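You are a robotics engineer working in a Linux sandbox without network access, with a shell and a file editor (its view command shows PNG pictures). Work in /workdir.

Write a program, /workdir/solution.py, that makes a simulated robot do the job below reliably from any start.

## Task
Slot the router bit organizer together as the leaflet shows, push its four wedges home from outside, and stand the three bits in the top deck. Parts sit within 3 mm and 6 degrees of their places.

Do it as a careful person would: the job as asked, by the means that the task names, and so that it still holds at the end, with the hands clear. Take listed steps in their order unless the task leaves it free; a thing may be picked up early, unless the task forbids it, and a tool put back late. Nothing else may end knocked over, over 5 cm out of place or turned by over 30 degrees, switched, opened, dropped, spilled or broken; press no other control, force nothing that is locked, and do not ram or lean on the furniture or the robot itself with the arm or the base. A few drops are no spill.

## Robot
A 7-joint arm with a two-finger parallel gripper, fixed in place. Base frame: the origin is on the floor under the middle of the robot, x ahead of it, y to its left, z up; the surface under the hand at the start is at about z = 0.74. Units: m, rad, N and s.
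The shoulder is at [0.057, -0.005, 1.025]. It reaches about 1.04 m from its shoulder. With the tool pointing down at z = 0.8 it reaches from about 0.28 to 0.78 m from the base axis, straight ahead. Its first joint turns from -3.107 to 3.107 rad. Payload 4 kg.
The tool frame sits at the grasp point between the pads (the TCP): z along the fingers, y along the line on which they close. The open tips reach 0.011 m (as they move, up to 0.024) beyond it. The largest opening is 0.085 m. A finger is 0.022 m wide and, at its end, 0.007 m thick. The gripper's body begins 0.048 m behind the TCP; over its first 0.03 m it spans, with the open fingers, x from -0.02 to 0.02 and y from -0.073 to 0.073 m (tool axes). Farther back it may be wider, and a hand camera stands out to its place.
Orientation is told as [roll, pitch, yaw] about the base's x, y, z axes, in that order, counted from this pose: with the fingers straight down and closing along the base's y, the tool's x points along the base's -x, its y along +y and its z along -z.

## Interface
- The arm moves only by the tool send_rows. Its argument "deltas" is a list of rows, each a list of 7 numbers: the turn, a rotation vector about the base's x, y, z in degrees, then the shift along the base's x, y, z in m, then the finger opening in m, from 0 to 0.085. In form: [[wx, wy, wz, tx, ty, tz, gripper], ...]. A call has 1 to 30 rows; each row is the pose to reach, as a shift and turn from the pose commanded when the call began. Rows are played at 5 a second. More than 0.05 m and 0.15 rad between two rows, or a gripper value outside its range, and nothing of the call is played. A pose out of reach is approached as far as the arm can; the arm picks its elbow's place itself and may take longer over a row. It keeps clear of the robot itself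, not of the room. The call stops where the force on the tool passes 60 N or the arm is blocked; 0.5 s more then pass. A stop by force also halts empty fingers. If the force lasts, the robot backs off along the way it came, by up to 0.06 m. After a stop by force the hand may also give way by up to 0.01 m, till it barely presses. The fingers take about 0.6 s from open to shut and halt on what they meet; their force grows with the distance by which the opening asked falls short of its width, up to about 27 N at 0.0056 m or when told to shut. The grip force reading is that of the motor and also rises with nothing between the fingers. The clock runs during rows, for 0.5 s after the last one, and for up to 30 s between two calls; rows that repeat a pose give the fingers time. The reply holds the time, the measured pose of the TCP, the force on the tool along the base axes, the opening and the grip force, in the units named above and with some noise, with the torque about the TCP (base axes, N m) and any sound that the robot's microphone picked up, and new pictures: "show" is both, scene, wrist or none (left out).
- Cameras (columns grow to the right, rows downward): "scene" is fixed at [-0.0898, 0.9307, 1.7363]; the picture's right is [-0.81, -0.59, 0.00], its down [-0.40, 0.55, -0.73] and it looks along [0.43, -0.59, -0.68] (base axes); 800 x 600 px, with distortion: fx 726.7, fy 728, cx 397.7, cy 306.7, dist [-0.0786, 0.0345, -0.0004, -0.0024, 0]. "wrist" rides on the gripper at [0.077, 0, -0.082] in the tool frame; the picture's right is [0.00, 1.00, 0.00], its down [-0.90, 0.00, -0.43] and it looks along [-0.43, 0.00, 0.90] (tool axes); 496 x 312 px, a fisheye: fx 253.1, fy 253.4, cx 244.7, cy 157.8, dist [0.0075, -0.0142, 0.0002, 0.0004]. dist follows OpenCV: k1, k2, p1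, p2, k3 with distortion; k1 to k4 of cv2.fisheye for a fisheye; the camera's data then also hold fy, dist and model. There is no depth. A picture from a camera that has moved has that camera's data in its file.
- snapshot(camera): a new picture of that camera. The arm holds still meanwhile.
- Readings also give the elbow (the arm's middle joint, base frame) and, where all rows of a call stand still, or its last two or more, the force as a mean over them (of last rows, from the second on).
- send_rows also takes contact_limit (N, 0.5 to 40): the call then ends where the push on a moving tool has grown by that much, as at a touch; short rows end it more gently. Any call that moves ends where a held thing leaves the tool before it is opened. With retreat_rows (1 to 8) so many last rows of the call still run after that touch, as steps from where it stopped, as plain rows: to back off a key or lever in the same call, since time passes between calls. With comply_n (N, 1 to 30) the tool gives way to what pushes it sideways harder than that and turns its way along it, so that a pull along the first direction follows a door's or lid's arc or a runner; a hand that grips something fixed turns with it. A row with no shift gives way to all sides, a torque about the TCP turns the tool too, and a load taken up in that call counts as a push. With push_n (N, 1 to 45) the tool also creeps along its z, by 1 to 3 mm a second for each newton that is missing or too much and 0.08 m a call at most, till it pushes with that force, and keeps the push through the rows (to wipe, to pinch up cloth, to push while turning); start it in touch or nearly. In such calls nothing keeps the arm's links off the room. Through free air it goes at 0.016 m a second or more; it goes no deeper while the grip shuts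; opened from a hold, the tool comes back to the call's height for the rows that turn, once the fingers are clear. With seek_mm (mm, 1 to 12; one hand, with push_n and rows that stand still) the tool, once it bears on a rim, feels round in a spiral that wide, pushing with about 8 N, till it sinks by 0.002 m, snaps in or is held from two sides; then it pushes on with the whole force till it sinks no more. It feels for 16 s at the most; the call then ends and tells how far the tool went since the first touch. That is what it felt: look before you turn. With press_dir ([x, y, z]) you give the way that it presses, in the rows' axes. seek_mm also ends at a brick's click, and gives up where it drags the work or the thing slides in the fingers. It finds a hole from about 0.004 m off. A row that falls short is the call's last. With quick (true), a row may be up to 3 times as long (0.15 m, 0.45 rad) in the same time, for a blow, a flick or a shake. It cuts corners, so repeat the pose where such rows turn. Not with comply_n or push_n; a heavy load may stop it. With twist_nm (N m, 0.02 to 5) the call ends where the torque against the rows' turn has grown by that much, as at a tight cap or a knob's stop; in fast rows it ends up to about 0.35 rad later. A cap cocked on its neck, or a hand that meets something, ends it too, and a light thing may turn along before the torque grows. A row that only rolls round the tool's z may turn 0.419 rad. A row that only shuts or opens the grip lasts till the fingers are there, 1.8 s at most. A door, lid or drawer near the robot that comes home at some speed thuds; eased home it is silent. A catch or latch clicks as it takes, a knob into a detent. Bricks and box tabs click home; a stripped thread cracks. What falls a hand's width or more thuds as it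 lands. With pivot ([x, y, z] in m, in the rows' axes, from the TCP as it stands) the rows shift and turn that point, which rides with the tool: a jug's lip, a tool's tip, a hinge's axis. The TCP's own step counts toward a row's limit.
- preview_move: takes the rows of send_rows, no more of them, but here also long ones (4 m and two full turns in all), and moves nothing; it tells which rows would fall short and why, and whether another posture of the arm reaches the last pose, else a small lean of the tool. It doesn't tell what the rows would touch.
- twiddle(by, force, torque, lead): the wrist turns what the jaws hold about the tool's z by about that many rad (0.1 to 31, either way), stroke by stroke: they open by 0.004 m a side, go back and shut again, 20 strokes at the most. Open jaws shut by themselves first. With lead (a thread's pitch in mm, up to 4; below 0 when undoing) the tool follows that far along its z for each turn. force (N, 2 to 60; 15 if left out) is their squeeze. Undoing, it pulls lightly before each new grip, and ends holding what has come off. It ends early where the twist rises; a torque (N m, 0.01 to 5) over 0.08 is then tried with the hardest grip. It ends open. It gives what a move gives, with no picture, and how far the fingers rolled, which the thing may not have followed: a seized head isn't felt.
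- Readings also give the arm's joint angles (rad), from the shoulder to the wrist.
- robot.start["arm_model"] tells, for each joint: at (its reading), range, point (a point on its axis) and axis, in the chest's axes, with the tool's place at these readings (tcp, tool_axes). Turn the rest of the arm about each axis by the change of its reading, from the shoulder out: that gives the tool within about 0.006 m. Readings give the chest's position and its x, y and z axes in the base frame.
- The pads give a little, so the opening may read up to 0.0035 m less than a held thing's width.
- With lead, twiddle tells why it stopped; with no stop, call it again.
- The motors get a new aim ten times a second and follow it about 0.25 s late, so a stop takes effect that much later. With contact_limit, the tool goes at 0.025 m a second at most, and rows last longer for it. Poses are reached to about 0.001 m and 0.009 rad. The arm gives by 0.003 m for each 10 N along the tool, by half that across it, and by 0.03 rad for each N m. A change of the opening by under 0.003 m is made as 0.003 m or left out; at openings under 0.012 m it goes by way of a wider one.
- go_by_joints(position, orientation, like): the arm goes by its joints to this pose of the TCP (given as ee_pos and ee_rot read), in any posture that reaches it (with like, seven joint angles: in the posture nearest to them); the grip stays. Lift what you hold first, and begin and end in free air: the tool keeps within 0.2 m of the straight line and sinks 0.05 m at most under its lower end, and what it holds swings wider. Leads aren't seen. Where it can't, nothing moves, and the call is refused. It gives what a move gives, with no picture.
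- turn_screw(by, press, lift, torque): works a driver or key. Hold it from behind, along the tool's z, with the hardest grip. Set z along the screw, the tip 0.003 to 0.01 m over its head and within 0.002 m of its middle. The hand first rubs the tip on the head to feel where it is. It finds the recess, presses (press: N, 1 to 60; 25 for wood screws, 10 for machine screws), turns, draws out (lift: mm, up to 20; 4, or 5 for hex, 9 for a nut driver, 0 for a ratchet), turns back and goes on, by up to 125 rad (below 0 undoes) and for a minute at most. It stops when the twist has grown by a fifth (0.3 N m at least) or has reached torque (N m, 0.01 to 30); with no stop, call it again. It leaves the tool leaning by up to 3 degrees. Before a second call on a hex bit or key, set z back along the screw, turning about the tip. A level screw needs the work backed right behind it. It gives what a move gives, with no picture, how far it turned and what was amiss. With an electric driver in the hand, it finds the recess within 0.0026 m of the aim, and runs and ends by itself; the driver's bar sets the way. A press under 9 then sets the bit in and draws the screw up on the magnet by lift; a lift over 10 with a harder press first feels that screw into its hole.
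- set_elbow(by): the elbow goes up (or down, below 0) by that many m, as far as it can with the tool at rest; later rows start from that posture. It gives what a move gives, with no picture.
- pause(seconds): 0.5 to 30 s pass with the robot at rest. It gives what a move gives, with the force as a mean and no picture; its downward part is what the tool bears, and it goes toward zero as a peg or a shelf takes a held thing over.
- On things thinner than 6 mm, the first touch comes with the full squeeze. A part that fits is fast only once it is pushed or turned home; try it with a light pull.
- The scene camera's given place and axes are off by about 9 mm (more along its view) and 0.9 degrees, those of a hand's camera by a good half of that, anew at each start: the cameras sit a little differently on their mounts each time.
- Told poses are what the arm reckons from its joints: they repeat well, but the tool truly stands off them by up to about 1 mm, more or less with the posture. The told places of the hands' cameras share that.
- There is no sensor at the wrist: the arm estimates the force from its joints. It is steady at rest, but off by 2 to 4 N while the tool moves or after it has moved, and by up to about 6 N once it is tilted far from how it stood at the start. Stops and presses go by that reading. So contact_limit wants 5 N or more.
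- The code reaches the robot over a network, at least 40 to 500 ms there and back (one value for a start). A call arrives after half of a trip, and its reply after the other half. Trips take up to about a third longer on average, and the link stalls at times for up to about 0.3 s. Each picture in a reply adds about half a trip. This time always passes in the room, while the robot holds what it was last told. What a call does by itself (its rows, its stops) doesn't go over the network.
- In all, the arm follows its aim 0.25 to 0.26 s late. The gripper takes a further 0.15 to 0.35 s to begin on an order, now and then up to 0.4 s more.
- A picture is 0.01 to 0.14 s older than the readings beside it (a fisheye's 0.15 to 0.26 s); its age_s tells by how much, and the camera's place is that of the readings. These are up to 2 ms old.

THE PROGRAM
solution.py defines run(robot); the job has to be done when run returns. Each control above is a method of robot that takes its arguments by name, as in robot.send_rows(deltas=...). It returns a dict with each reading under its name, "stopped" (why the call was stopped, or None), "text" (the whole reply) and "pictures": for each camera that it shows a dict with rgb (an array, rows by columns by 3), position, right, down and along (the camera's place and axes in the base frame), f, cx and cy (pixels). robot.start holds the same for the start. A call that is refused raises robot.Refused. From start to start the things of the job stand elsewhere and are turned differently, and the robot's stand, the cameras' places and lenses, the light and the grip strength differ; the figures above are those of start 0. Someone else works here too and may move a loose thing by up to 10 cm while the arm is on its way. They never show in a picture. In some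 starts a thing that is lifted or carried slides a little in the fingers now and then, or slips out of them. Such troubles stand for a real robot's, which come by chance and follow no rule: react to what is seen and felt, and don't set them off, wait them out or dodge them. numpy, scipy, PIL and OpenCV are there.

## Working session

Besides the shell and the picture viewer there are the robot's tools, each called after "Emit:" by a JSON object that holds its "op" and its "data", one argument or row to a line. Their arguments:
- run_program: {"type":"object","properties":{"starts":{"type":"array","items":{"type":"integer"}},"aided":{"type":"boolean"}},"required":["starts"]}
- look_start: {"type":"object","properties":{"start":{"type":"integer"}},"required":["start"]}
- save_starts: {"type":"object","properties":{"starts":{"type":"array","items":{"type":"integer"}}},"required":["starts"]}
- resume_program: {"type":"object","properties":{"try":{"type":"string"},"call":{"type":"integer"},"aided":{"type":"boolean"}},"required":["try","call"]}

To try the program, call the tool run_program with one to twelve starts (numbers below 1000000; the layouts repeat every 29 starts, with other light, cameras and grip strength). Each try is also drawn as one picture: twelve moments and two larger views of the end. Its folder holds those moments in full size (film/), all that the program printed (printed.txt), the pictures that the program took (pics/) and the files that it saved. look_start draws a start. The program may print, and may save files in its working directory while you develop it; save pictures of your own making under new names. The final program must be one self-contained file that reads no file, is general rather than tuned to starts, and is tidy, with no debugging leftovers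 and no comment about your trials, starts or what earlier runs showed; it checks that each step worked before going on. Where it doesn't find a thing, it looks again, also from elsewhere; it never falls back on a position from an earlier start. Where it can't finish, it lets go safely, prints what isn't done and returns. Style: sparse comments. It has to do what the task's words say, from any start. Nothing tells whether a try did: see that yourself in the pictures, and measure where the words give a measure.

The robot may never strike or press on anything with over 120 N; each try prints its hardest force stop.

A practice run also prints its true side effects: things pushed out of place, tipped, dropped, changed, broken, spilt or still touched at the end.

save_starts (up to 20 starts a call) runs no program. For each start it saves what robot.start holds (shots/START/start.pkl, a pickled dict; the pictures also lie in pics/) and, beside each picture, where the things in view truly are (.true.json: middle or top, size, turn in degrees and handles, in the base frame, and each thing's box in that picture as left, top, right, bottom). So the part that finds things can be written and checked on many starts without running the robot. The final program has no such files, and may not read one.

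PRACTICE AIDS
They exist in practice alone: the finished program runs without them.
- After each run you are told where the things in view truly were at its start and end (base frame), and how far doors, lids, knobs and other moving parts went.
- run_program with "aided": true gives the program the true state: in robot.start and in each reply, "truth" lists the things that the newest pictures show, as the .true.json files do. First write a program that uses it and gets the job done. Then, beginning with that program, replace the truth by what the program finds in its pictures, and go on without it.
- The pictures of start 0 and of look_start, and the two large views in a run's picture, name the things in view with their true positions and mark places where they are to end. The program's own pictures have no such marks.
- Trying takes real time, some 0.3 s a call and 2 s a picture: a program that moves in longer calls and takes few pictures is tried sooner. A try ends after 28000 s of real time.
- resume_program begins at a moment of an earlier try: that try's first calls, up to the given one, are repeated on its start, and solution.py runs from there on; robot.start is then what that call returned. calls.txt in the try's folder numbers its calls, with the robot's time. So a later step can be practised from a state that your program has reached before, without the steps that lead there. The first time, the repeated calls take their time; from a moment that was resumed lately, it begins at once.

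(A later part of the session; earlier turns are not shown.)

```bash
cd /workdir; cat src/f_find.py src/g_arm.py
```

```text
# ---------------------------------------------------------------- finding things by colour

# Redness, yellowness and brightness, as log ratios to the green bench top.
PALE = (0.08, 0.48), (-0.25, 0.5), (0.08, 9)
BROWN = (0.27, 0.68), (0.1, 0.65), (-9, 0.55)
COLOURS = {
    'bench': ((-0.15, 0.09), (-0.1, 0.1), (-0.8, 9)),
    'floor': PALE, 'deck': PALE, 'cheek': BROWN, 'rack': BROWN, 'block': BROWN,
    'leaflet': ((0.08, 0.6), (-0.25, 0.6), (-0.6, 9)),
    'rail': ((0.48, 1.0), (0.06, 0.65), (-9, 9)),
    'wedge': ((0.22, 0.7), (-0.07, 0.28), (-9, 0.1)),
    'red bit': ((0.55, 9), (-0.4, 0.1), (-9, 9)),
    'yellow bit': ((0.1, 0.7), (0.55, 9), (-9, 9)),
    'blue bit': ((-9, 0.12), (-9, -0.3), (-9, 9)),
}
QUARTER = np.pi / 2
UPRIGHT, UPSIDE_DOWN = np.eye(4), turn(EX, np.pi)
ON_SIDES = [turn(EX, QUARTER), turn(EX, -QUARTER)]
RESTS = {'cheek': [UPRIGHT, turn(EY, QUARTER), turn(EY, -QUARTER)], 'deck': [UPRIGHT, ON_SIDES[0]],
         'rail': [UPRIGHT, ON_SIDES[0], UPSIDE_DOWN], 'wedge': [UPRIGHT, *ON_SIDES, UPSIDE_DOWN],
         'red bit': [UPRIGHT, ON_SIDES[0], UPSIDE_DOWN], 'yellow bit': [UPRIGHT, ON_SIDES[0]],
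         'blue bit': [UPRIGHT, ON_SIDES[0]]}


def bench_colour(view):
    """The colour of the green bench top in this picture, if enough of it shows."""
    red, green, blue = np.moveaxis(view.smooth, -1, 0)
    likely = (green > red) & (green > blue) & (green * green > 1.14 * red * blue) & (green > 50)
    return np.median(view.smooth[likely], 0) if likely.mean() > 0.04 else None


def tints(view, bench):
    red, green, blue = np.moveaxis(np.log((view.smooth + 4) / (bench + 4)), -1, 0)
    return red - green, green - blue, green


def membership(view, kind):
    grades = [np.minimum(value - low, high - value) for value, (low, high) in zip(view.tints, COLOURS[kind])]
    return (0.5 + np.min(grades, 0) / 0.08).clip(0, 1).astype(np.float32)


def silhouette(view, body):
    if view.sights is None:
        rows, columns = view.rgb.shape[:2]
        view.sights = view.rays(np.stack(np.meshgrid(np.arange(columns), np.arange(rows)), -1)) @ view.pose[:3, :3]
    camera = view.pose
    middle = apply(inverse(camera), body.middle)
    distance = np.linalg.norm(middle)
    mask = view.sights @ middle > np.sqrt(max(distance ** 2 - body.radius ** 2, 0))
    mask[mask] = body.hides(apply(camera, view.sights[mask] * (distance + body.radius)), camera[:3, 3])
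    return mask


def grown(mask, pixels):
    return cv2.dilate(mask.astype(np.uint8), cv2.getStructuringElement(cv2.MORPH_ELLIPSE, (2 * pixels + 1,) * 2)) > 0


def evidence(view, kind, known):
    """How well each pixel has the kind's colour; NaN where the hand or a known body is seen."""
    image = membership(view, kind)
    hidden = np.zeros(image.shape, bool)
    for body in [*view.covers, *known]:
        key = id(body.solids[0]), body.pose.tobytes(), view.mount.tobytes()
        if key not in view.masks:
            view.masks[key] = ndimage.binary_fill_holes(silhouette(view, body))
        hidden |= view.masks[key]
    image[grown(hidden, 2)] = np.nan
    return image


def painted(body):
    """The portion that has the kind's colour."""
    return Body(body.kind, body.solids[1:], body.pose) if body.kind in BITS else body


def overlap(body, views, images):
    """Intersection over union of the body's silhouettes with the coloured areas there."""
    both = either = 0.0
    for view, image in zip(views, images):
        mask = silhouette(view, painted(body))
        if mask.any():
            inside = image[mask]
            around = image[grown(mask, int(np.clip(np.sqrt(mask.sum()) / 3, 3, 9))) & ~mask]
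            both += np.nansum(inside)
            either += np.isfinite(inside).sum() + np.nansum(around)
    return (both + 7) / (either + 10)


class Plan:
    """A grid over part of the bench, onto which the views are laid at chosen heights."""

    def __init__(self, low, high, cell):
        self.cell = cell
        self.xy = np.stack(np.meshgrid(np.arange(low[0], high[0], cell), np.arange(low[1], high[1], cell)), -1)

    def cropped(self, area):
        """The plan and an area on it, cut down to that area with a border."""
        window = ndimage.find_objects(grown(area, 25).astype(int))[0]
        xy = self.xy[window]
        return Plan(xy[0, 0], xy[-1, -1] + self.cell / 2, self.cell), area[window]

    def mosaic(self, views, images, z):
        points = np.dstack([self.xy, np.full(self.xy.shape[:2], z)])
        total, count = np.zeros((2, *self.xy.shape[:2]), np.float32)
        for view, image in zip(views, images):
            uv = view.project(points)
            value = np.where(view.within(uv), view.sample(uv, image), np.nan)
            total += np.nan_to_num(value)
            count += np.isfinite(value)
        return total / (count + 0.2)

    def stencil(self, xy, reach):
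        """Positive on a cross-section, negative on a band around it."""
        size = int(reach / self.cell) + 6
        mask = np.zeros((2 * size + 1,) * 2, np.uint8)
        cells = np.round(xy / self.cell).astype(int) + size
        mask[cells[:, 1], cells[:, 0]] = 1
        mask = ndimage.binary_fill_holes(cv2.morphologyEx(mask, cv2.MORPH_CLOSE, np.ones((5, 5), np.uint8)))
        band = grown(mask, 4) & ~grown(mask, 1)
        return (mask / mask.sum() - 0.7 * band / band.sum()).astype(np.float32)

    def guesses(self, body, views, images, ground, allowed):
        """Likely poses of a body that rests on the ground as it is turned now, with their scores."""
        cloud = painted(body).cloud
        if body.kind == 'leaflet':
            cloud = cloud[cloud[:, 1] < -0.04] * [1, 1, 0]
        seat = -np.r_[(cloud.min(0) + cloud.max(0))[:2] / 2, body.cloud[:, 2].min()]
        cloud = cloud + seat
        cloud[:, :2] *= 1 - self.cell / 2 / cloud.max(0)[:2]
        low, high = cloud[:, 2].min(), cloud[:, 2].max()
        levels = [high] if high - low < 0.015 else low + (high - low) * np.array([0.15, 0.5, 0.85])
        reach = np.linalg.norm(cloud[:, :2], axis=1).max()
        layers = [(self.mosaic(views, images, ground + z), self.stencil(cloud[np.abs(cloud[:, 2] - z) < 0.005, :2], reach))
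                  for z in levels]
        yaws = np.linspace(0, 360, 2 * int(np.clip(reach / self.cell * 1.5, 6, 45)), endpoint=False)
        scores = np.zeros((len(yaws), *allowed.shape), np.float32)
        for k, yaw in enumerate(yaws):
            for mosaic, stencil in layers:
                spin = cv2.getRotationMatrix2D((len(stencil) // 2,) * 2, -yaw, 1)
                scores[k] += cv2.filter2D(mosaic, -1, cv2.warpAffine(stencil, spin, stencil.shape),
                                          borderType=cv2.BORDER_CONSTANT) * allowed / len(layers)
        best = scores.max(0)
        peaks = np.argwhere((best == ndimage.maximum_filter(best, int(min(reach, 0.03) / self.cell) * 2 + 1)) & (best > 0.15))
        return [(best[i, j], flat(*self.xy[i, j], ground, yaws[scores[:, i, j].argmax()] * DEG), shift(*seat) @ body.pose)
                for i, j in peaks]


def resting(body, lift=1.5 * MM, tilt=2 * DEG):
    """Prior spreads of a body that lies on something level."""
    up = body.pose[2, :3] ** 2
    return np.r_[np.sqrt(up * lift ** 2 + (1 - up) * (8 * MM) ** 2), np.sqrt(up * (8 * DEG) ** 2 + (1 - up) * tilt ** 2)]


def rate(body, views, images, known, reaches=(6, 4, 2.5, 1.5)):
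    """Fit the body where it is guessed and tell how well edges and colours bear it out."""
    fit = Fit([body], [resting(body)], views, known, reaches=reaches)
    return fit.matched.sum() / (fit.sighted.sum() + 4) * overlap(body, views, images)


def search(body, views, known, plan, allowed, spots=2, grounds=(TABLE + MM,)):
    """The body's best rated pose at each of the likeliest spots, best first."""
    images = [evidence(view, body.kind, known) for view in views]
    guesses = [guess for rest in RESTS.get(body.kind, [UPRIGHT]) for ground in grounds
               for guess in plan.guesses(body.at(rest), views, images, ground, allowed)]
    guesses.sort(key=lambda guess: -guess[0])
    found = []
    while guesses and len(found) < spots:
        top, centre, _ = guesses[0]
        here = [np.linalg.norm((place - centre)[:2, 3]) < 0.022 for _, place, _ in guesses]
        trials = [body.at(place @ turn(EZ, yaw) @ rest) for score, place, rest in itertools.compress(guesses, here)
                  if score > 0.55 * top for yaw in headings(body.at(rest))]
        found.append(best_of(trials, views, images, known))
        guesses = [guess for guess, near in zip(guesses, here) if not near]
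    return sorted(found, key=lambda pair: -pair[0])


def headings(body):
    """The turns that a coloured patch doesn't tell apart."""
    upright = abs(body.pose[2, 2]) > 0.9
    if body.kind in BITS:
        return [0] if upright else np.arange(8) * np.pi / 4
    return [0] if body.kind in ('floor', 'deck', 'block') else [0, np.pi]


def best_of(trials, views, images, known):
    return max(((rate(trial, views, images, known), trial) for trial in trials), key=lambda pair: pair[0])


def bench_area(plan, views):
    green = plan.mosaic(views, [membership(view, 'bench') for view in views], TABLE) > 0.5
    labels, _ = ndimage.label(ndimage.binary_opening(green, iterations=2))
    sizes = np.bincount(labels.ravel())
    cells = np.argwhere(green & (labels > 0) & (sizes[labels] > 0.1 * sizes[1:].max()))[:, ::-1]
    return cv2.fillConvexPoly(np.zeros(green.shape, np.uint8), cv2.convexHull(cells.astype(np.int32)), 1) > 0


# ---------------------------------------------------------------- arm

DOWN = np.diag([-1.0, 1.0, -1.0])
SHOULDER = np.array([0.06, 0.0, 1.025])
UPPER_ARM, FOREARM, WRIST = 0.4208, 0.3143, 0.3095
JOINT_LIMITS = np.array([3.05, 2.19, 3.05, 2.53, 3.05, 2.04, 3.05])
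OPEN = 0.085
LENS = np.array([0.077, 0.0, -0.082])


def hand_pose(position, yaw, lean=0.0):
    """Fingers down; the camera looks along yaw, and lean tips the fingers that way too."""
    return pose(position, rotation(EZ * yaw) @ rotation(-EY * lean) @ DOWN)


def euler(T):
    R = T[:3, :3] @ DOWN
    return [np.arctan2(R[2, 1], R[2, 2]), -np.arcsin(np.clip(R[2, 0], -1, 1)), np.arctan2(R[1, 0], R[0, 0])]


def posture(T):
    """Elbow-up joint angles for a hand pose and their least room to a limit; below 0 it's out of reach."""
    w = T[:3, 3] - WRIST * T[:3, 2] - SHOULDER
    span = np.linalg.norm(w)
    bend = np.arccos(np.clip((span ** 2 - UPPER_ARM ** 2 - FOREARM ** 2) / (2 * UPPER_ARM * FOREARM), -1, 1))
    q1 = np.arctan2(w[1], w[0])
    q2 = np.arccos(w[2] / span) - np.arctan2(FOREARM * np.sin(bend), UPPER_ARM + FOREARM * np.cos(bend))
    M = (rotation(EZ * q1) @ rotation(EY * (q2 + bend))).T @ T[:3, :3] * [-1, -1, 1]
    q = np.array([q1, q2, 0, bend, -np.arctan2(M[1, 2], M[0, 2]), np.arccos(np.clip(M[2, 2], -1, 1)),
                  -np.arctan2(M[2, 1], -M[2, 0])])
    stretch = (UPPER_ARM + FOREARM - span) * 10
    return q, min((JOINT_LIMITS - np.abs(q)).min(), stretch, q[5] - 0.15, 1.9 - abs(q[4]))


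def tip_reach(opening):
    return -0.033 + np.sqrt(0.0575 ** 2 - (opening / 2 - 0.0057) ** 2)


def gripper(opening):
    """The hand and wrist as boxes in the tool frame, each as its low and high corner."""
    half, tip = opening / 2 / MM, tip_reach(opening) / MM
    finger = [(11, half, half + 8, tip - 14, tip), (11, half, half + 15, tip - 37, tip - 14),
              (14, half + 1, half + 25, tip - 45, tip - 37), (20, half + 1, half + 32, -62, tip - 45)]
    wide = max(half + 32, 64)
    boxes = [((-x, y0, z0), (x, y1, z1)) for x, a, b, z0, z1 in finger for y0, y1 in ((a, b), (-b, -a))]
    boxes += [((-22, -wide, -80), (22, wide, -48)), ((-44, -64, -130), (44, 64, -80)),
              ((40, -27, -130), (102, 27, -68)), ((-48, -48, -330), (48, 48, -130)), ((0, -47, -200), (90, 47, -130))]
    return np.array(boxes) * MM


def between(A, B, step=0.04, swing=0.12):
    """Poses along the straight way from A to B, without A."""
    move, spin = B[:3, 3] - A[:3, 3], rotvec(B[:3, :3] @ A[:3, :3].T)
    n = int(max(1, np.ceil(np.linalg.norm(move) / step), np.ceil(np.linalg.norm(spin) / swing)))
    return [pose(A[:3, 3] + move * t, rotation(spin * t) @ A[:3, :3]) for t in np.arange(1, n + 1) / n]


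def polar(T, roll):
    """A hand pose as azimuth, radius, height, tilt (2) and spin, with the spin nearest to that wrist roll."""
    x, y = T[:2, 3] - SHOULDER[:2]
    azimuth = np.arctan2(y, x)
    R = rotation(-EZ * azimuth) @ T[:3, :3] @ DOWN
    tilt = unit(np.cross(EZ, R[:, 2])) * np.arccos(np.clip(R[2, 2], -1, 1))
    spin = roll + wrap(heading(rotation(-tilt) @ R) + np.pi - roll)
    return np.array([azimuth, np.hypot(x, y), T[2, 3], tilt[0], tilt[1], spin])


def unpolar(c):
    R = rotation(EZ * c[0]) @ rotation([c[3], c[4], 0]) @ rotation(EZ * (c[5] - np.pi)) @ DOWN
    return pose((SHOULDER[0] + c[1] * np.cos(c[0]), c[1] * np.sin(c[0]), c[2]), R)


def sweep(a, b, pace=1.0):
    """Row poses from one polar pose to another, with short steps at both ends."""
    marks = [unpolar(a + (b - a) * t) for t in np.linspace(0, 1, 9)]
    length, angle = np.max([apart(A, B) for A, B in zip(marks, marks[1:])], 0) * 8
    n = int(np.ceil(max(length / 0.042, angle / 0.13) / pace - 0.01))
    return [unpolar(a + (b - a) * min((k + 0.4) / (n - 0.2), 1)) for k in range(n + 1)] if n else []


class Arm:
    """`aim` is the pose last commanded, which rows count from; `pose` is the measured one."""

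    def __init__(self, robot):
        self.robot = robot
        self.grip = OPEN
        self.note(robot.start)
        self.aim = self.pose

    def note(self, reply):
        roll, pitch, yaw = reply['ee_rot']
        self.pose = pose(reply['ee_pos'], rotation(EZ * yaw) @ rotation(EY * pitch) @ rotation(EX * roll) @ DOWN)
        self.joints = np.array(reply['joint angles'])
        self.force = np.array(reply['force'])
        self.opening = reply['opening']
        self.stopped = reply['stopped']

    def follow(self, poses, grips=None, **options):
        """Play poses as rows; False if the arm was stopped or fell short."""
        grips = np.full(len(poses), self.grip) if grips is None else grips
        for first in range(0, len(poses), 30):
            rows = [[*(rotvec(T[:3, :3] @ self.aim[:3, :3].T) / DEG), *(T[:3, 3] - self.aim[:3, 3]), grip]
                    for T, grip in zip(poses[first:first + 30], grips[first:])]
            self.note(self.robot.send_rows(deltas=np.round(rows, 6).tolist(), **options))
            self.aim, self.grip = poses[first + len(rows) - 1], rows[-1][6]
            distance, angle = apart(self.aim, self.pose)
            if self.stopped or distance > 6 * MM or angle > 2.5 * DEG:
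                self.aim = self.pose
                return False
            if not options:
                self.aim = self.aim @ twist(0.3 * untwist(inverse(self.aim) @ self.pose))
        return True

    def glide(self, T, step=0.02, **options):
        return self.follow(between(self.aim, T, step, min(0.12, step * 6)) + [T], **options)

    def nudge(self, move, step=0.02, **options):
        return self.glide(pose(move) @ self.aim, step, **options)

    def jump(self, T):
        """Go by the joints into the elbow-up posture."""
        try:
            self.note(self.robot.go_by_joints(position=T[:3, 3].tolist(), orientation=[float(a) for a in euler(T)],
                                              like=posture(T)[0].tolist()))
        except self.robot.Refused:
            return False
        self.aim = self.pose
        return not self.stopped

    def fingers(self, opening):
        self.follow([self.aim] * 2, [float(np.clip(opening, 0, OPEN))] * 2)
```

```bash
cd /workdir; cat src/h_plan.py; cat hook.py rv.py dev.py build.py
```

```text
# ---------------------------------------------------------------- planning grasps and ways

def either_way(centres, axis, width, cost, depth=8):
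    return [(centre, axis * sign, width, depth, cost) for centre in centres for sign in (1, -1)]


# Pad centre, closing axis, width, how far the tips may pass the centre (mm), and a cost.
GRIPS = {
    'cheek': either_way([(0, 8, 58)], EX, 12, 0, 12) + either_way([(0, -22, 26), (0, 40, 56)], EX, 12, 2, 12)
    + either_way([(0, 31, 82)], EY, 26, 2),
    'rail': [((-28, 0, 22), EY, 12, 12, 0), ((28, 0, 22), -EY, 12, 12, 0)]
    + either_way([(x, 0, 22) for x in (-48, 0, 48)], EY, 12, 1.2, 12)
    + either_way([(x, 0, 20) for x in (-90, 90)], EY, 12, 5, 12)
    + either_way([(x, 0, 8) for x in (-90.75, 90.75)], EX, 18.5, 5) + either_way([(0, 0, 17.5)], EZ, 35, 3),
    'deck': either_way([(0, 0, 6)], EY, 46, 0) + either_way([(x, 0, 6) for x in (-21, 21)], EY, 46, 0.6)
    + either_way([(x, 0, 6) for x in (-50, 50)], EY, 46, 3) + either_way([(21, 0, 6)], EZ, 12, 3)
    + either_way([(x, 0, 6) for x in (-92.75, 92.75)], EX, 22.5, 6),
    'wedge': either_way([(17.5, 0, 10)], EY, 12, 0) + either_way([(x, 0, 10) for x in (13, 21)], EY, 12, 0.8)
    + either_way([(0, 0, 3.5)], EX, 44, 2) + either_way([(13, 0, 10)], EZ, 20, 2),
    **{bit: [((0, 0, 34), rotation(EZ * a * DEG) @ EX, width, 8, 0) for a in range(0, 360, 15)]
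       for bit, width in zip(BITS, (25, 19, 16))},
}
CORNERS = np.array(list(itertools.product((0, 1), repeat=3)))
BACK = 0.05


def backed(T, distance):
    return T @ shift(z=-distance)


def box_gap(points, boxes, far):
    gap = far
    for low, high in boxes:
        near = points[(points[:, 2] > low[2] - gap) & (points[:, 2] < high[2] + gap)]
        if len(near):
            gap = min(gap, np.sqrt((np.maximum(np.maximum(low - near, near - high), 0) ** 2).sum(1).min()))
    return gap


class Room:
    """The bench and the bodies on it, as obstacles."""

    def __init__(self, bodies):
        self.clouds = [body.cloud for body in bodies]
        self.bounds = np.array([(cloud.min(0), cloud.max(0)) for cloud in self.clouds]).reshape(-1, 2, 3)

    def gap(self, T, boxes, far):
        """Clearance, up to far, of boxes in the frame T."""
        corners = apply(T, boxes[:, CORNERS, [0, 1, 2]])
        low, high = corners.min(1)[:, None] - far, corners.max(1)[:, None] + far
        near = ((low < self.bounds[:, 1]) & (high > self.bounds[:, 0])).all(-1)
        gap = min(far, corners[..., 2].min() - TABLE)
        for k in np.nonzero(near.any(0))[0]:
            if gap > 0:
                gap = box_gap(apply(inverse(T), self.clouds[k]), boxes[near[:, k]], gap)
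        return gap

    def hand_gap(self, poses, opening, gap=3 * MM):
        boxes = gripper(opening)
        for T in poses:
            gap = self.gap(T, boxes, gap) if gap > 0 else gap
        return gap


class Goal:
    """Where a part is to end, and the straight way by which it gets there."""

    def __init__(self, T, way=-EZ, travel=0.0, seat=None, slot=None):
        self.pose, self.way, self.travel, self.seat, self.slot = T, way, travel, seat, slot

    def before(self, distance):
        return pose(-self.way * (self.travel + distance)) @ self.pose


class Grasp:
    """`seat` is the hand's pose in the part's frame."""

    def __init__(self, seat, width, opening, release, goal, cost):
        self.seat, self.width, self.opening, self.release = seat, width, opening, release
        self.goal, self.cost = goal, cost


def lean_cost(z):
    return (np.arccos(np.clip(-z[2], -1, 1)) / (25 * DEG)) ** 2


def candidates(body, goals):
    """Grasps that come from above both where the body is and at a goal, cheapest first."""
    found = []
    R = body.pose[:3, :3]
    own = apply(inverse(body.pose), body.cloud)
    grounds = [(own @ g.pose[2, :3]).min() if g.seat is None else g.seat for g in goals]
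    for centre, y, width, depth, cost in GRIPS[body.kind]:
        if abs(R[2] @ y) > 0.3:
            continue
        centre, width = np.array(centre) * MM, width * MM
        down = unit(-R[2] + y * (R[2] @ y))
        square = min((s * e for e in np.eye(3) for s in (1, -1) if abs(e @ y) < 1e-6), key=lambda e: -e @ down)
        for lean in np.arange(-60, 61, 7.5):
            z = rotation(y * lean * DEG) @ square
            x = np.cross(y, z)

            def room(up, ground):
                return (centre @ up - ground - 2.5 * MM - 11 * MM * abs(x @ up)) / max(-z @ up, 0.1)

            here = min(depth * MM, room(R[2], (own @ R[2]).min()))
            for goal, ground in zip(goals, grounds):
                up = goal.pose[2, :3]
                if max(z @ up, z @ R[2]) < -0.45 and abs(y @ up) < 0.3:
                    for less in (0, 3 * MM):
                        reach = min(here, room(up, ground)) - less
                        seat = pose(centre + z * (reach - tip_reach(width)), np.c_[x, y, z])
                        price = cost + lean_cost(R @ z) + lean_cost([0, 0, z @ up]) + 60 * (depth * MM - reach) + 200 * less
                        if reach > -7 * MM:
                            found.append((price, seat, width, goal))
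    return sorted(found, key=lambda entry: entry[0])


def reach_cost(poses):
    margin = min(posture(T)[1] for T in poses)
    return np.inf if margin < 0.05 else 12 * max(0, 0.45 - margin) ** 2


def opening_cost(room, poses, width, plays):
    """The best opening for fingers that come or go along the poses, with its cost."""
    best = np.inf, 0
    for play in plays:
        opening = min(width + 2 * play, OPEN)
        gap = room.hand_gap(poses, opening)
        if gap > 0.8 * MM:
            best = min(best, (max(2.4 * MM / gap - 1, 0) + 0.1 * (plays[0] - play) / MM, opening))
        if gap > 2.0 * MM:
            break
    return best


def plan_grasp(body, goals, bodies):
    """The cheapest grasp that can take the body and bring it to one of the goals, or None."""
    here, there = Room(bodies), Room([other for other in bodies if other is not body])
    best, limit, known = None, 14.0, {}

    def judge(room, T, width, plays, passed):
        key = room is here, (T + 0.123).round(4).tobytes()
        if key not in known:
            poses = [backed(T, d) for d in (0, 0.012, 0.027, BACK)] + passed
            cost = reach_cost([T, *poses[3:], shift(z=0.025) @ poses[-1]])
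            extra, opening = opening_cost(room, poses, width, np.array(plays) * MM) if cost < limit else (0, 0)
            known[key] = cost + extra, opening, posture(T)[0][6]
        return known[key]

    for price, seat, width, goal in candidates(body, goals):
        if price >= limit:
            break
        start = body.pose @ seat
        taking, opening, roll = judge(here, start, width, (9, 6, 4, 2.2), [start])
        if price + taking < limit:
            passed = [goal.before(d) @ seat for d in (0, 0.015)]
            leaving, release, end_roll = judge(there, goal.pose @ seat, width, (6, 4, 2.2), passed)
            price += taking + leaving + 0.04 * abs(roll - end_roll)
            if price < limit:
                best, limit = Grasp(seat, width, opening, release, goal, price), price
    return best


def slot_goals(slot, frame):
    return [Goal(frame @ slot.place @ S, frame[:3, :3] @ slot.way, slot.travel, slot.seat if S[2, 2] > 0 else None, slot)
            for S in SYMMETRIES.get(slot.kind, [np.eye(4)])]


def reachable(c):
    """The polar pose, drawn in as far as the arm's reach asks."""
    c = c.copy()
    while c[1] > 0.45 and posture(unpolar(c))[1] < 0.12:
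        c[1] -= 0.01
    return c


def routes(a, b):
    yield [a, b]
    for height in (0.86, 0.92, 0.98, 1.06):
        for radius in (None, 0.52):
            ends = [reachable(np.r_[c[:2], max(c[2], height), c[3:]]) for c in (a, b)]
            middle = [np.r_[c[0], min(c[1], radius), c[2], 0, 0, c[5]] for c in ends] if radius else []
            yield [a, ends[0], *middle, ends[1], b]


def plan_route(room, start, roll, end, opening, held=None):
    """Row poses from start to end that keep the hand, and a held (seat, box), clear of the room."""
    boxes, wanted = gripper(opening), 0.03

    def gap(T):
        hand = room.gap(T, boxes, wanted)
        return min(hand, room.gap(T @ held[0], held[1], wanted)) if held else hand

    spares = [(T[:3, 3], gap(T) - MM) for T in (start, end)]
    best = -np.inf, None
    for stops in routes(polar(start, roll), polar(end, posture(end)[0][6])):
        poses = [T for a, b in zip(stops, stops[1:]) for T in sweep(a, b, 0.35)]
        joints, margins = zip(*map(posture, [start] + poses + [end]))
        score = 0.0
        if min(margins) < min(0.02, margins[0], margins[-1]) or np.abs(np.diff(joints[1:], axis=0)).max(initial=0) > 1:
            score = -0.02
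        for T in poses[::-1]:
            if score > best[0]:
                need = min(wanted, *(spare + 0.3 * np.linalg.norm(T[:3, 3] - p) for p, spare in spares))
                free = gap(T)
                score = min(score, free - need - (0.03 if free < min(MM, need) else 0))
        if score > best[0]:
            best = score, stops
        if score > -MM:
            break
    return [T for a, b in zip(best[1], best[1][1:]) for T in sweep(a, b)]
import pickle, time, traceback, base64, zlib
_log = open('log.txt', 'w'); _looks = []; _states = []
np.set_printoptions(precision=2, suppress=True, linewidth=200)
def _six(v): return np.round(np.r_[np.array(v[:3]) * 1e3, np.array(v[3:6]) / DEG], 2)
_S = dict(clock=0, calls=0, job=None)
def _say(*a): print('%.0f c%d p%d' % (_S['clock'], _S['calls'], len(_looks)), *a, file=_log, flush=True)
def _state(j):
    return dict(mount=j.mount.tolist(), colour=j.colour.tolist(), floor=j.floor.pose.tolist() if j.floor else None, loose=[(b.kind, b.pose.tolist()) for b in j.loose],
                scenery=[(b.kind, b.pose.tolist()) for b in j.scenery], slots=[s.body.pose.tolist() if s.body else None for s in j.slots],
                held=(j.held.kind, j.seat.tolist()) if j.held else None, aim=j.arm.aim.tolist(), grip=j.arm.grip, calls=_S['calls'],
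                area=None if j.area is None else (j.plan.xy[0, 0].tolist(), j.plan.xy[-1, -1].tolist(), base64.b64encode(zlib.compress(j.area.tobytes())).decode()))
def _restore(j, s):
    j.mount[:] = s['mount']; j.colour = np.array(s['colour']); j.floor = part('floor', np.array(s['floor']))
    j.loose = [part(k, np.array(T)) for k, T in s['loose']]; j.scenery = [part(k, np.array(T)) for k, T in s['scenery']]
    for sl, T in zip(j.slots, s['slots']): sl.body = None if T is None else part(sl.kind, np.array(T))
    j.arm.aim = np.array(s['aim']); j.arm.grip = s['grip']; _S['calls'] = s['calls']
    if s['held']: j.held = part(s['held'][0]); j.seat = np.array(s['held'][1]); j.check_hold()
    j.plan = Plan(s['area'][0], np.array(s['area'][1]) + .002, .004); j.area = np.frombuffer(zlib.decompress(base64.b64decode(s['area'][2])), bool).reshape(j.plan.xy.shape[:2])
class _Robot:
    def __init__(self, r): self._r = r; self.start = r.start; self.Refused = r.Refused
    def __getattr__(self, n):
        def f(**k):
            try: r = getattr(self._r, n)(**k)
            except self.Refused as e: _say('REFUSED', n, str(e)[:200]); raise
            _S['calls'] += 1; _S['clock'] = r.get('clock', _S['clock']); _S['reply'] = r
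            if n == 'go_by_joints': _say('  jump', np.array(r['joint angles']))
            t = r.get('text', '')
            if r.get('stopped'): _say('  STOP', str(r['stopped'])[:90], 'F', np.array(r['force']))
            for l in t.split('\n'):
                if any(w in l for w in ('sound', 'short', 'click', 'thud')): _say('  TEXT', l[:200])
            return r
        return f
def _wrap(cls, name, before=None, after=None):
    if not hasattr(cls, name): return
    f = getattr(cls, name)
    def g(self, *a, **k):
        x = before(self, *a, **k) if before else None
        r = f(self, *a, **k)
        if after: after(self, x, r, *a, **k)
        return r
    setattr(cls, name, g)
_fits = []
_wrap(Fit, '_judge', after=lambda f, x, r: _fits.append(f) or _fits.__delitem__(slice(0, -4)))
_wrap(Job, 'look', after=lambda j, x, v: _looks.append(dict(_state(j), area=None, hand=v.hand, opening=j.arm.opening, clock=_S['clock'])))
def _fill0(j, slots, *a): _states.append(_state(j)); _say('FILL', len(_states) - 1, [s.name for s in slots])
_wrap(Job, 'fill', _fill0)
def _take0(j, b, g, *a):
    T = b.pose @ g.seat; _say(' take', b.kind, (b.middle * 1e3).round(), 'cost %.1f lean %.0f open %.0f/%.0f' % (g.cost, np.arccos(-T[2, 2]) / DEG, g.opening * 1e3, g.release * 1e3), 'seat', (g.seat[:3, 3] * 1e3).round(1), '->', g.goal.slot.name if g.goal.slot else 'aside')
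_wrap(Job, 'take', _take0, lambda j, x, r, *a: _say(' took', r, 'opening %.1f' % (j.arm.opening * 1e3)))
_wrap(Job, 'confirm', lambda j, b, *a: b.pose.copy(), lambda j, x, r, b, *a: _say('  confirm', r, _six(untwist(inverse(x) @ b.pose)) if b.kind not in BITS else (b.pose - x)[:3, 3] * 1e3, 'z %.1f' % (b.cloud[:, 2].min() * 1e3), _fits[-1].support))
_wrap(Job, 'watch_hold', lambda j, *a: j.seat.copy(), lambda j, x, r, *a: _say('  hold', r, _six(untwist(j.seat @ inverse(x))), _fits[-1].support))
_wrap(Job, 'track', lambda j, *a, **k: j.floor.pose.copy(), lambda j, x, r, v, focus=(), **k: _say('  track', r, _six(untwist(inverse(x) @ j.floor.pose)), _fits[-2 if focus and r else -1].support, *[_six(untwist(inverse(j.floor.pose @ s.place) @ s.body.pose)) for s in focus if s.body], _fits[-1].support))
_wrap(Job, 'refind', after=lambda j, x, r, b, *a, **k: _say('  refind', b.kind, r, (b.middle * 1e3).round(), b.pose[2, :3]))
_wrap(Job, 'travel', after=lambda j, x, r, T, *a, **k: (not r) and _say('  TRAVEL FAILED', T[:3, 3]))
_wrap(Job, 'survey', after=lambda j, x, r: _say('survey', _six(j.mount), [b.kind for b in j.bodies]))
Job.note = lambda j, *a, **k: _say('  ', *a, *['%s %s' % (n, np.round(np.array(v) * 1e3, 2)) for n, v in k.items()], 'F', j.arm.force)
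_run = run
def run(robot):
    t0 = time.time()
    try:
        if 'RESUME' in globals():
            Job.survey = lambda j: _restore(j, RESUME)
        _run(_Robot(robot))
    except Exception:
        _say(traceback.format_exc()); print(traceback.format_exc()[-600:])
    _say('END real %.0f cpu %.0f' % (time.time() - t0, time.process_time()))
    pickle.dump(dict(looks=_looks, states=_states), open('dev.pkl', 'wb'))
from dev import *
def run_views(run):
    D=pickle.load(open(f'runs/{run}/dev.pkl','rb')); F=[f for f in sorted(glob.glob(f'runs/{run}/pics/*wrist.png'),key=lambda f:int(f.split('/')[-1].split('_')[0]))][-len(D['looks']):]
    return D,F
def get(D,F,i,nxt=True):
    l=D['looks'][i]; p=json.load(open(F[i][:-3]+'json')); p['rgb']=cv2.imread(F[i])[:,:,::-1].copy()
    n=D['looks'][min(i+1,len(F)-1)] if nxt else l
    v=View(p,np.array(n['mount'])); v.hand=l['hand']; boxes=gripper(l['opening'])[:9]/MM+[[-1.5],[1.5]]
    if l['held']: boxes[:4:2,0,1]+=1.5; boxes[1:4:2,1,1]-=1.5
    v.covers=[Body('hand',[block(*b.T) for b in boxes],v.hand)]; v.tints=tints(v,np.array(l['colour']))
    kinds=[s.kind for st in leaflet_steps() for s in st]
    built=([part('floor',np.array(n['floor']))] if n['floor'] else [])+[part(k,np.array(T)) for k,T in zip(kinds,n['slots']) if T]
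    loose=[part(k,np.array(T)) for k,T in n['loose']]; sc=[part(k,np.array(T)) for k,T in n['scenery']]
    h=n['held'] if l['held'] and n['held'] else l['held']; held=[part(h[0],v.hand@np.array(h[1]))] if h else []
    return v,built,loose,sc,held
if __name__=='__main__':
    D,F=run_views(sys.argv[1]); ims=[]; sc=float(sys.argv[4]) if len(sys.argv)>4 else 1; raw=len(sys.argv)>5
    for i in eval(sys.argv[2]):
        v,a,b,c,d=get(D,F,i); im=overlay(v,a+b+c+d,sc=sc,crop=False) if not raw else cv2.resize(v.rgb[::-1,::-1,::-1],None,fx=sc,fy=sc,interpolation=cv2.INTER_CUBIC); cv2.putText(im,str(i+1),(5,20),0,.6,(0,0,255),2); ims.append(im)
    grid(ims,int(sys.argv[3]),'v/a.jpg')
import glob,pickle,json,sys,time
for f in sorted(glob.glob('/workdir/src/[a-y]_*.py')): exec(compile(open(f).read(),f,'exec'))
from show import grid
np.set_printoptions(precision=4,suppress=True,linewidth=160)
def overlay(view,bodies,others=(),sc=2,crop=True,pad=14):
    im=cv2.resize(view.rgb[:,:,::-1],None,fx=sc,fy=sc,interpolation=cv2.INTER_CUBIC); al=[]
    for b in bodies:
        P,uv,n=outline(b,view,[*bodies,*others]); al.append(uv)
        for u in uv: cv2.circle(im,tuple(np.round(((u+.5)*sc-.5)*16).astype(int)),10,(255,0,255),-1,cv2.LINE_AA,4)
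    al=np.vstack(al) if al else []
    if crop and len(al):
        a=np.maximum(al.min(0)-pad,0)*sc; b=(al.max(0)+pad)*sc; im=im[int(a[1]):int(b[1]),int(a[0]):int(b[0])]
    return im[::-1,::-1].copy() if view.fisheye else im
def six(v): return np.round(np.r_[np.array(v[:3])*1e3,np.array(v[3:6])/DEG],2)
from geo import gridded
def rect(v,T,xr,yr,res,step=.01):
    xs=np.arange(xr[0],xr[1],res); ys=np.arange(yr[1],yr[0],-res); P=apply(T,np.stack(np.broadcast_arrays(xs[None],ys[:,None],0.),-1)); uv=v.project(P).astype(np.float32)
    im=cv2.remap(v.rgb,uv,None,cv2.INTER_CUBIC)
    return gridded(im,xr,yr,res,step) if step else im[:,:,::-1].copy()
NAMES={'organizer floor':'floor','stepped cheek':'cheek','notched rail':'rail','drilled deck':'deck','locking wedge':'wedge','red router bit':'red bit','yellow router bit':'yellow bit','blue router bit':'blue bit'}
def from_truth(t):
    k=NAMES[t['name']]; b=part(k); T=flat(*t['centre'],t['yaw']*DEG); b.pose=T@pose(-(b.low+b.high)/2); return b
def load(run):
    L=pickle.load(open(run+'/log.pkl','rb')); return L
SURVEYS=[1,2,3,4,6,8,13,15,17,20,25,26]
def fit_dims(fn,d,T,views,others=(),S=np.r_[3*MM,3*MM,.3*MM,.1*DEG,.1*DEG,2*DEG],reaches=(5,3,2),n=4,sig=3.):
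    b=Body('x',fn(d),T)
    for it in range(n):
        b.solids=fn(d); f=Fit([b],[S],views,others,reaches=reaches)
        keys=list(d); P0=b.solids[0].points; tree=cKDTree(P0); D=[]
        for key in keys:
            e=dict(d); e[key]+=.001; P1=fn(e)[0].points
            if len(P1)!=len(P0): e[key]-=.002; D.append((P0-fn(e)[0].points)/.001)
            else: D.append((P1-P0)/.001)
        D=np.array(D); Js=[];rs=[]; nv=len(views)
        for mk in f.marks:
            i,j,pts,_,nr,noise,_,gl=mk; miss,q,seat=f._misses(mk); sl=pixel_slopes(f.views[j],q,nr); own=sl@seat[:3,:3]
            J=np.zeros((len(pts),len(keys)+6+7*nv)); J[:,:len(keys)]=np.einsum('knd,nd->nk',D[:,tree.query(pts)[1]],own)
            J[:,len(keys):len(keys)+6]=np.c_[own,np.cross(pts,own)]; o=len(keys)+6+7*j; J[:,o:o+7]=np.c_[-sl,-np.cross(q,sl),-gl]
            w=1/(1+(miss/(reaches[-1]*.4))**2)/noise; Js.append(J*w[:,None]); rs.append(miss*w)
        J=np.vstack(Js);r=np.concatenate(rs); H=J.T@J+np.diag(np.r_[[sig]*len(keys),S,np.tile(Fit.SHAKE,nv)]**-2.)
        g=J.T@r; g[len(keys)+6:]+=f.shaken.ravel()/np.tile(Fit.SHAKE,nv)**2
        dx=-np.linalg.solve(H,g); sd=np.sqrt(np.diag(np.linalg.inv(H)))
        for key,x in zip(keys,dx): d[key]+=x
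    print(f.support,b.pose[:3,3],heading(b.pose)/DEG,' '.join('%s=%.2f(%.2f)'%(key,d[key],s) for key,s in zip(keys,sd))); return b
def mkview(l,mount):
    v=View(l[1],mount); v.hand=l[2]
    v.covers=[Body('hand',[block(*(b.T/MM+[-2,2])) for b in gripper(l[3])[:9]],l[2])]
    g=bench_colour(v); v.tints=tints(v,g if g is not None else np.array([130,155,130])); return v
import glob,sys
s=''.join(open(f).read() for f in sorted(glob.glob('/workdir/src/[a-y]_*.py')))
for f in sys.argv[1:]: s+='\n\n'+open(f).read()
open('/workdir/solution.py','w').write(s)
```

```bash
cd /workdir; cat src/j_job.py
```

```text
# ---------------------------------------------------------------- the job

class Failed(Exception):
    """The job can't go on."""


class Slipped(Exception):
    """The part is no longer between the fingers."""


SURE = 0.42
IN_HAND = np.r_[2 * MM, 0.4 * MM, 1.2 * MM, 0.25 * DEG, 2 * DEG, 0.25 * DEG]
ON_BENCH = np.r_[3 * MM, 3 * MM, 0.8 * MM, 0.4 * DEG, 0.4 * DEG, 1.5 * DEG]
PLAY = np.r_[0.4 * MM, 0.4 * MM, 0.2 * MM, 0.2 * DEG, 0.3 * DEG, 0.3 * DEG]


def moved(A, B, body):
    """How far the body's farthest corner lies between two of its poses."""
    corners = np.array([body.low, body.high])[CORNERS, [0, 1, 2]]
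    if body.kind in BITS:
        corners = corners * EZ
    return np.linalg.norm(apply(A, corners) - apply(B, corners), axis=1).max()


def level_spin(body):
    """Turn a bit about its own axis so that its x is level."""
    if body.kind in BITS:
        up = body.pose[2, :3]
        angle = np.arctan2(-up[0], up[1]) if abs(up[2]) < 0.9 else -heading(body.pose) * np.sign(up[2])
        body.pose = body.pose @ turn(EZ, angle)


class Job:
    def __init__(self, robot):
        self.robot, self.arm = robot, Arm(robot)
        self.mount = np.zeros(6)
        self.colour = np.array([130.0, 155.0, 130.0])
        self.steps = leaflet_steps()
        self.slots = [slot for step in self.steps for slot in step]
        self.floor = self.held = self.seat = None
        self.loose, self.scenery = [], []
        self.plan = Plan((-0.5, -1.0), (1.05, 1.0), 0.004)
        self.area = None

    @property
    def built(self):
        return [self.floor] + [slot.body for slot in self.slots if slot.body] if self.floor else []

    @property
    def bodies(self):
        return self.built + self.loose + self.scenery

    def besides(self, *bodies):
        return [other for other in self.bodies if other not in bodies]

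    # ------------------------------------------------------------ looking

    def look(self):
        view = View(self.robot.snapshot(camera='wrist')['pictures']['wrist'], self.mount)
        view.hand = self.arm.pose
        boxes = gripper(self.arm.opening)[:9] / MM + [[-1.5], [1.5]]
        if self.held:
            boxes[:4:2, 0, 1] += 1.5
            boxes[1:4:2, 1, 1] -= 1.5
        view.covers = [Body('hand', [block(*box.T) for box in boxes], view.hand)]
        colour = bench_colour(view)
        self.colour = self.colour if colour is None else colour
        view.tints = tints(view, self.colour)
        return view

    def travel(self, T, opening=None):
        """Go to a pose in free air, round whatever is known to be in the way."""
        arm = self.arm
        opening = arm.grip if opening is None else opening
        for attempt in range(4):
            held = (self.seat, np.array([[self.held.low, self.held.high]])) if self.held else None
            room = Room(self.bodies)
            poses = plan_route(room, arm.aim, arm.joints[6], T, max(opening, arm.opening), held) + [T] * 2
            grips = np.where(np.arange(len(poses)) < min(3, len(poses) - 2), arm.grip, opening)
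            arrived = arm.follow(poses, grips)
            self.check_hold()
            if arrived and abs(arm.joints[2]) < 0.6:
                return True
            if arm.stopped:
                arm.nudge(0.04 * EZ)
            elif not arrived:
                high = polar(arm.aim, arm.joints[6])
                arm.glide(unpolar(reachable(np.r_[high[:2], max(high[2], 0.98), high[3:]])))
                arm.jump(unpolar(reachable(np.r_[polar(T, 0)[:2], max(T[2, 3], 0.98), polar(T, 0)[3:]])))
            else:
                arm.jump(T)
                return arm.glide(T)
        return False

    def vantage(self, point, distance, spin, lean):
        """A hand pose from which the camera has the point before it, clear of the fingers."""
        azimuth = np.arctan2(point[1], point[0] - SHOULDER[0])
        T = hand_pose((0, 0, 0), azimuth + spin - np.pi, lean)
        sight = rotation(-EY * 19 * DEG) @ EZ
        T[:3, 3] = point - T[:3, :3] @ (distance * sight + LENS)
        return unpolar(reachable(polar(T, spin)))

    def views_of(self, point, distance, ways):
        views = []
        for spin, lean in ways:
            for more in (0, 0.04, 0.08, 0.14):
                T = self.vantage(point, distance + more, spin, lean)
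                if posture(T)[1] > 0.05 and Room(self.bodies).hand_gap([T], OPEN, 0.03) > 0.025:
                    if self.travel(T, OPEN):
                        views.append(self.look())
                    break
        return views

    @property
    def side(self):
        return QUARTER if self.arm.joints[6] > 0 else -QUARTER

    def scan(self, radius=0.48, height=1.04):
        """Pictures all along the bench."""
        scene = View(self.robot.start['pictures']['scene'], np.zeros(6))
        colour = bench_colour(scene)
        scene.tints = tints(scene, self.colour if colour is None else colour)
        seen = scene.on_level(np.argwhere(membership(scene, 'bench')[::6, ::6] > 0.5)[:, ::-1] * 6.0, TABLE) - SHOULDER
        seen = seen[np.hypot(seen[:, 0], seen[:, 1]) < 0.85]
        first, last = np.percentile(np.arctan2(seen[:, 1], seen[:, 0]), [1, 99]) if len(seen) > 100 else (-1.2, 1.4)
        azimuths = np.linspace(first + 0.12, last - 0.12, max(6, int((last - first) / 0.36)))
        now = polar(self.arm.pose, 0)[0]
        views, side = [], self.side
        for azimuth in azimuths if abs(now - first) < abs(now - last) else azimuths[::-1]:
            if self.travel(unpolar([azimuth, radius, height, side / 6, 0, side]), OPEN):
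                views.append(self.look())
        return views

    def seek(self, body, views, count=1, around=None, known=None, grounds=(TABLE + MM,)):
        """Up to count bodies like this one in the views, on the whole bench or around a point."""
        plan, allowed = self.plan, self.area
        if around is not None:
            plan = Plan(around[:2] - 0.28, around[:2] + 0.28, 0.004)
            allowed = np.linalg.norm(plan.xy - around[:2], axis=-1) < 0.17
        known = self.besides(body) if known is None else known
        found = []
        for score, seen in search(body, views, known, plan, allowed, 2 * count + 1, grounds):
            if score > SURE and len(found) < count and all(np.linalg.norm(seen.middle - o.middle) > 0.012 for o in found):
                level_spin(seen)
                found.append(seen)
        return found

    def survey(self):
        views = self.scan()
        near = np.linalg.norm(self.plan.xy - SHOULDER[:2], axis=-1) < 0.92
        self.area = ndimage.binary_erosion(bench_area(self.plan, views), iterations=3) & near
        self.plan, self.area = self.plan.cropped(self.area)
        found = self.seek(part('floor'), views) or self.seek(part('floor'), self.scan(0.56, 1.1))
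        if not found:
            raise Failed('the floor plate was not found')
        self.floor = found[0]
        self.scenery = self.seek(part('leaflet'), views)
        views += self.calibrate()
        self.stock(views)

    def calibrate(self):
        """Find the hand camera's true mount from views of the floor plate from three sides."""
        for attempt in range(3):
            side = self.side
            views = self.views_of(self.floor.middle, 0.26, [(side, -15 * DEG), (0, 10 * DEG), (-side, -15 * DEG)])
            self.mount[:] = 0
            self.floor.pose = flat(*self.floor.pose[:2, 3], TABLE + 13.7 * MM, heading(self.floor.pose))
            spreads = np.r_[10 * MM, 10 * MM, 0.5 * MM, 0.3 * DEG, 0.3 * DEG, 3 * DEG]
            fit = Fit([self.floor], [spreads], views, mount_spreads=np.r_[4 * MM, 4 * MM, 7 * MM, [0.6 * DEG] * 3],
                      reaches=(10, 8, 5, 3, 2, 1.5))
            if len(views) == 3 and (fit.matched > 0.55 * fit.sighted).all():
                return views
            self.mount[:] = 0
            self.floor = (self.seek(self.floor, views[-1:], around=self.floor.middle)
                          or self.seek(self.floor, self.scan()) or [self.floor])[0]
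        raise Failed('the floor plate could not be measured')

    def stock(self, views):
        """Find the rack, the parts and the other things on the bench."""
        self.scenery = []
        racked = group([part('rack')] + [part('cheek', shift(x, 0, 0.014)) for x in (-0.03, 0.03)])
        for rack in self.seek(racked, views):
            self.scenery.append(part('rack', rack.pose))
            self.loose += [part('cheek', rack.pose @ shift(x, 0, 0.014)) for x in (-0.03, 0.03)]
        for kind in ('deck', 'rail', 'block', 'leaflet', *BITS, 'wedge'):
            count = sum(slot.kind == kind for slot in self.slots)
            (self.loose if count else self.scenery).extend(self.seek(part(kind), views, max(count, 1)))
        if self.floor.pose[:2, 1] @ self.floor.pose[:2, 3] < 0:
            self.floor.pose = self.floor.pose @ turn(EZ, np.pi)

    def confirm(self, body, views):
        """Refine a loose body in close views; False if it isn't about where it was."""
        known = self.besides(body)
        images = [evidence(view, body.kind, known) for view in views]
        score, seen = best_of([body.at(body.pose @ T) for T in [np.eye(4)]], views, images, known)
        if score > SURE:
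            body.pose = seen.pose
            level_spin(body)
        return score > SURE

    def refind(self, body, views=()):
        around = body.middle
        for attempt in range(3):
            found = self.seek(body, views, around=around if attempt < 2 else None) if views else []
            if found:
                body.pose = found[0].pose
                return True
            side = self.side
            if attempt == 0:
                views = self.views_of(np.r_[around[:2], TABLE], 0.32, [(side, -15 * DEG), (side / 3, 5 * DEG)])
            elif attempt == 1:
                views = self.scan()
        self.loose.remove(body)
        return False

    def track(self, views, focus=()):
        """Refit the organizer as a whole, then the parts in focus within their play."""
        others = self.loose + self.scenery + ([self.held] if self.held else [])
        whole = group(self.built)
        fit = Fit([whole], [ON_BENCH], views, others, reaches=(7, 4, 2.5, 1.5))
        if fit.support[0] < 0.45:
            return False
        change = whole.pose @ inverse(self.floor.pose)
        for body in self.built:
            body.pose = change @ body.pose
        if focus:
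            Fit([slot.body for slot in focus], [PLAY] * len(focus), views, others + self.built, reaches=(2.5, 1.5))
        return True

    def frame(self, slot):
        """The floor plate's pose as the places that this slot bears on tell it."""
        if not slot.parents:
            return self.floor.pose
        points = np.array([np.r_[parent.place[0, 3] if len(slot.parents) > 1 else slot.place[0, 3], slot.place[1:3, 3]]
                           for parent in slot.parents])
        back = inverse(self.floor.pose)
        true = np.array([apply(back @ parent.body.pose @ inverse(parent.place), point)
                         for parent, point in zip(slot.parents, points)])
        yaw = np.arctan2(*(true[-1] - true[0])[1::-1]) if len(points) > 1 else 0
        return self.floor.pose @ flat(*true.mean(0), yaw) @ pose(-points.mean(0))

    # ------------------------------------------------------------ handling

    def check_hold(self):
        if self.held:
            self.held.pose = self.arm.pose @ self.seat
            if self.arm.opening < 0.005:
                raise Slipped

    def watch_hold(self, view):
        """Measure how the part sits between the fingers."""
        held = Body(self.held.kind, [Placed(solid, self.seat) for solid in self.held.solids], view.hand)
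        fit = Fit([held], [IN_HAND], [view], reaches=(6, 4, 2.5, 1.5))
        if fit.support[0] > 0.45:
            self.seat = inverse(view.hand) @ held.pose @ self.seat
        self.check_hold()
        return fit.support[0] > 0.45

    def take(self, body, grasp):
        """Look closely, then grip and lift; False if the body has to be planned for anew."""
        arm, planned, views = self.arm, body.pose, []
        room = Room(self.bodies)
        for offsets in ([(0.055, 0.11), (-0.055, 0.11), (0.04, 0.08), (-0.04, 0.08), (0.03, BACK), (-0.03, BACK)], [(0, BACK)]):
            stands = [(body.pose @ grasp.seat @ shift(y=y, z=-back), opening)
                      for y, back in offsets for opening in (OPEN, max(0.06, grasp.opening))]
            stands = [(T, w) for T, w in stands if posture(T)[1] > 0.1 and room.hand_gap([T], w, 0.01) > 0.007]
            if not self.travel(*(stands or [(backed(body.pose @ grasp.seat, BACK), grasp.opening)])[0]):
                return False
            views.append(self.look())
            if not self.confirm(body, views):
                self.refind(body, views[-1:])
                return False
            if moved(planned, body.pose, body) > 0.008:
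                return False
        T = body.pose @ grasp.seat
        arm.fingers(grasp.opening)
        if not (arm.glide(backed(T, 0.03), contact_limit=10) and arm.glide(T, 0.005, contact_limit=8)):
            if apart(arm.pose, T)[0] > 3 * MM:
                arm.glide(backed(arm.aim, BACK))
                return False
        slip = untwist(inverse(arm.pose) @ T) * [1, 0, 1, 0, 1, 0]
        arm.fingers(0)
        if not -0.004 < arm.opening - grasp.width < 0.002:
            arm.fingers(grasp.opening)
            arm.glide(backed(arm.aim, BACK))
            return False
        self.loose.remove(body)
        self.held, self.seat = body, twist(slip) @ inverse(grasp.seat)
        arm.nudge(0.025 * EZ, 0.008)
        self.check_hold()
        return True

    def let_go(self, opening):
        self.check_hold()
        body, self.held = self.held, None
        self.arm.fingers(opening)
        self.arm.glide(backed(self.arm.aim, BACK), 0.012)
        return body

    def goal_now(self, goal):
        return min(slot_goals(goal.slot, self.frame(goal.slot)), key=lambda g: apart(g.pose, goal.pose)[1])

    def insert(self, grasp):
        """Bring the held part to its slot and push it in."""
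        arm, goal, slot = self.arm, grasp.goal, grasp.goal.slot
        self.travel(shift(z=0.02) @ goal.before(0.01) @ inverse(self.seat))
        miss = np.zeros(3)
        for attempt in range(12):
            view = self.look()
            self.watch_hold(view)
            if not self.track([view], slot.parents):
                raise Failed('the organizer was lost from sight')
            goal = self.goal_now(goal)
            hover = goal.before(0.003) @ inverse(self.seat)
            distance, angle = apart(arm.pose, hover)
            if distance > 2.5 * MM or angle > 0.5 * DEG:
                arm.glide(hover, 0.005, contact_limit=10)
                self.check_hold()
                continue
            move = goal.pose[:3, 3] - self.held.pose[:3, 3]
            arm.nudge(move + arm.pose[:3, 3] - arm.aim[:3, 3] + goal.way * 2 * MM, 0.003, contact_limit=12)
            self.check_hold()
            short = (goal.pose[:3, 3] - self.held.pose[:3, 3]) @ goal.way
            self.note('push', short=short)
            if short < 1.5 * MM:
                return True
            arm.nudge(-goal.way * (goal.travel + 0.003 - short), 0.008)
            self.check_hold()
        return False

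    def note(self, *a, **k):
        pass

    def fill(self, slots):
        """Fill one of the slots."""
        plans = []
        for body in self.loose:
            goals = [goal for slot in slots if slot.kind == body.kind for goal in slot_goals(slot, self.floor.pose)]
            grasp = plan_grasp(body, goals, self.bodies) if goals else None
            if grasp:
                plans.append((grasp.cost, len(plans), body, grasp))
        if not plans:
            raise Failed(f'no grasp for the {slots[0].name}')
        *_, body, grasp = min(plans)
        if not self.take(body, grasp):
            return
        slot = grasp.goal.slot
        if not self.insert(grasp):
            raise Failed(f'the {slot.name} would not go in')
        self.let_go(grasp.release)
        body.pose = self.frame(slot) @ slot.place
        slot.body = body
        self.track([self.look()], [slot])

    def work(self):
        self.survey()
        self.assemble()

    def assemble(self):
        for step in self.steps:
            for attempt in range(10):
                slots = [slot for slot in step if not slot.body]
                if slots:
                    self.fill(slots)


def run(robot):
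    job = Job(robot)
    try:
        job.work()
    except Failed as reason:
        print(reason)
```

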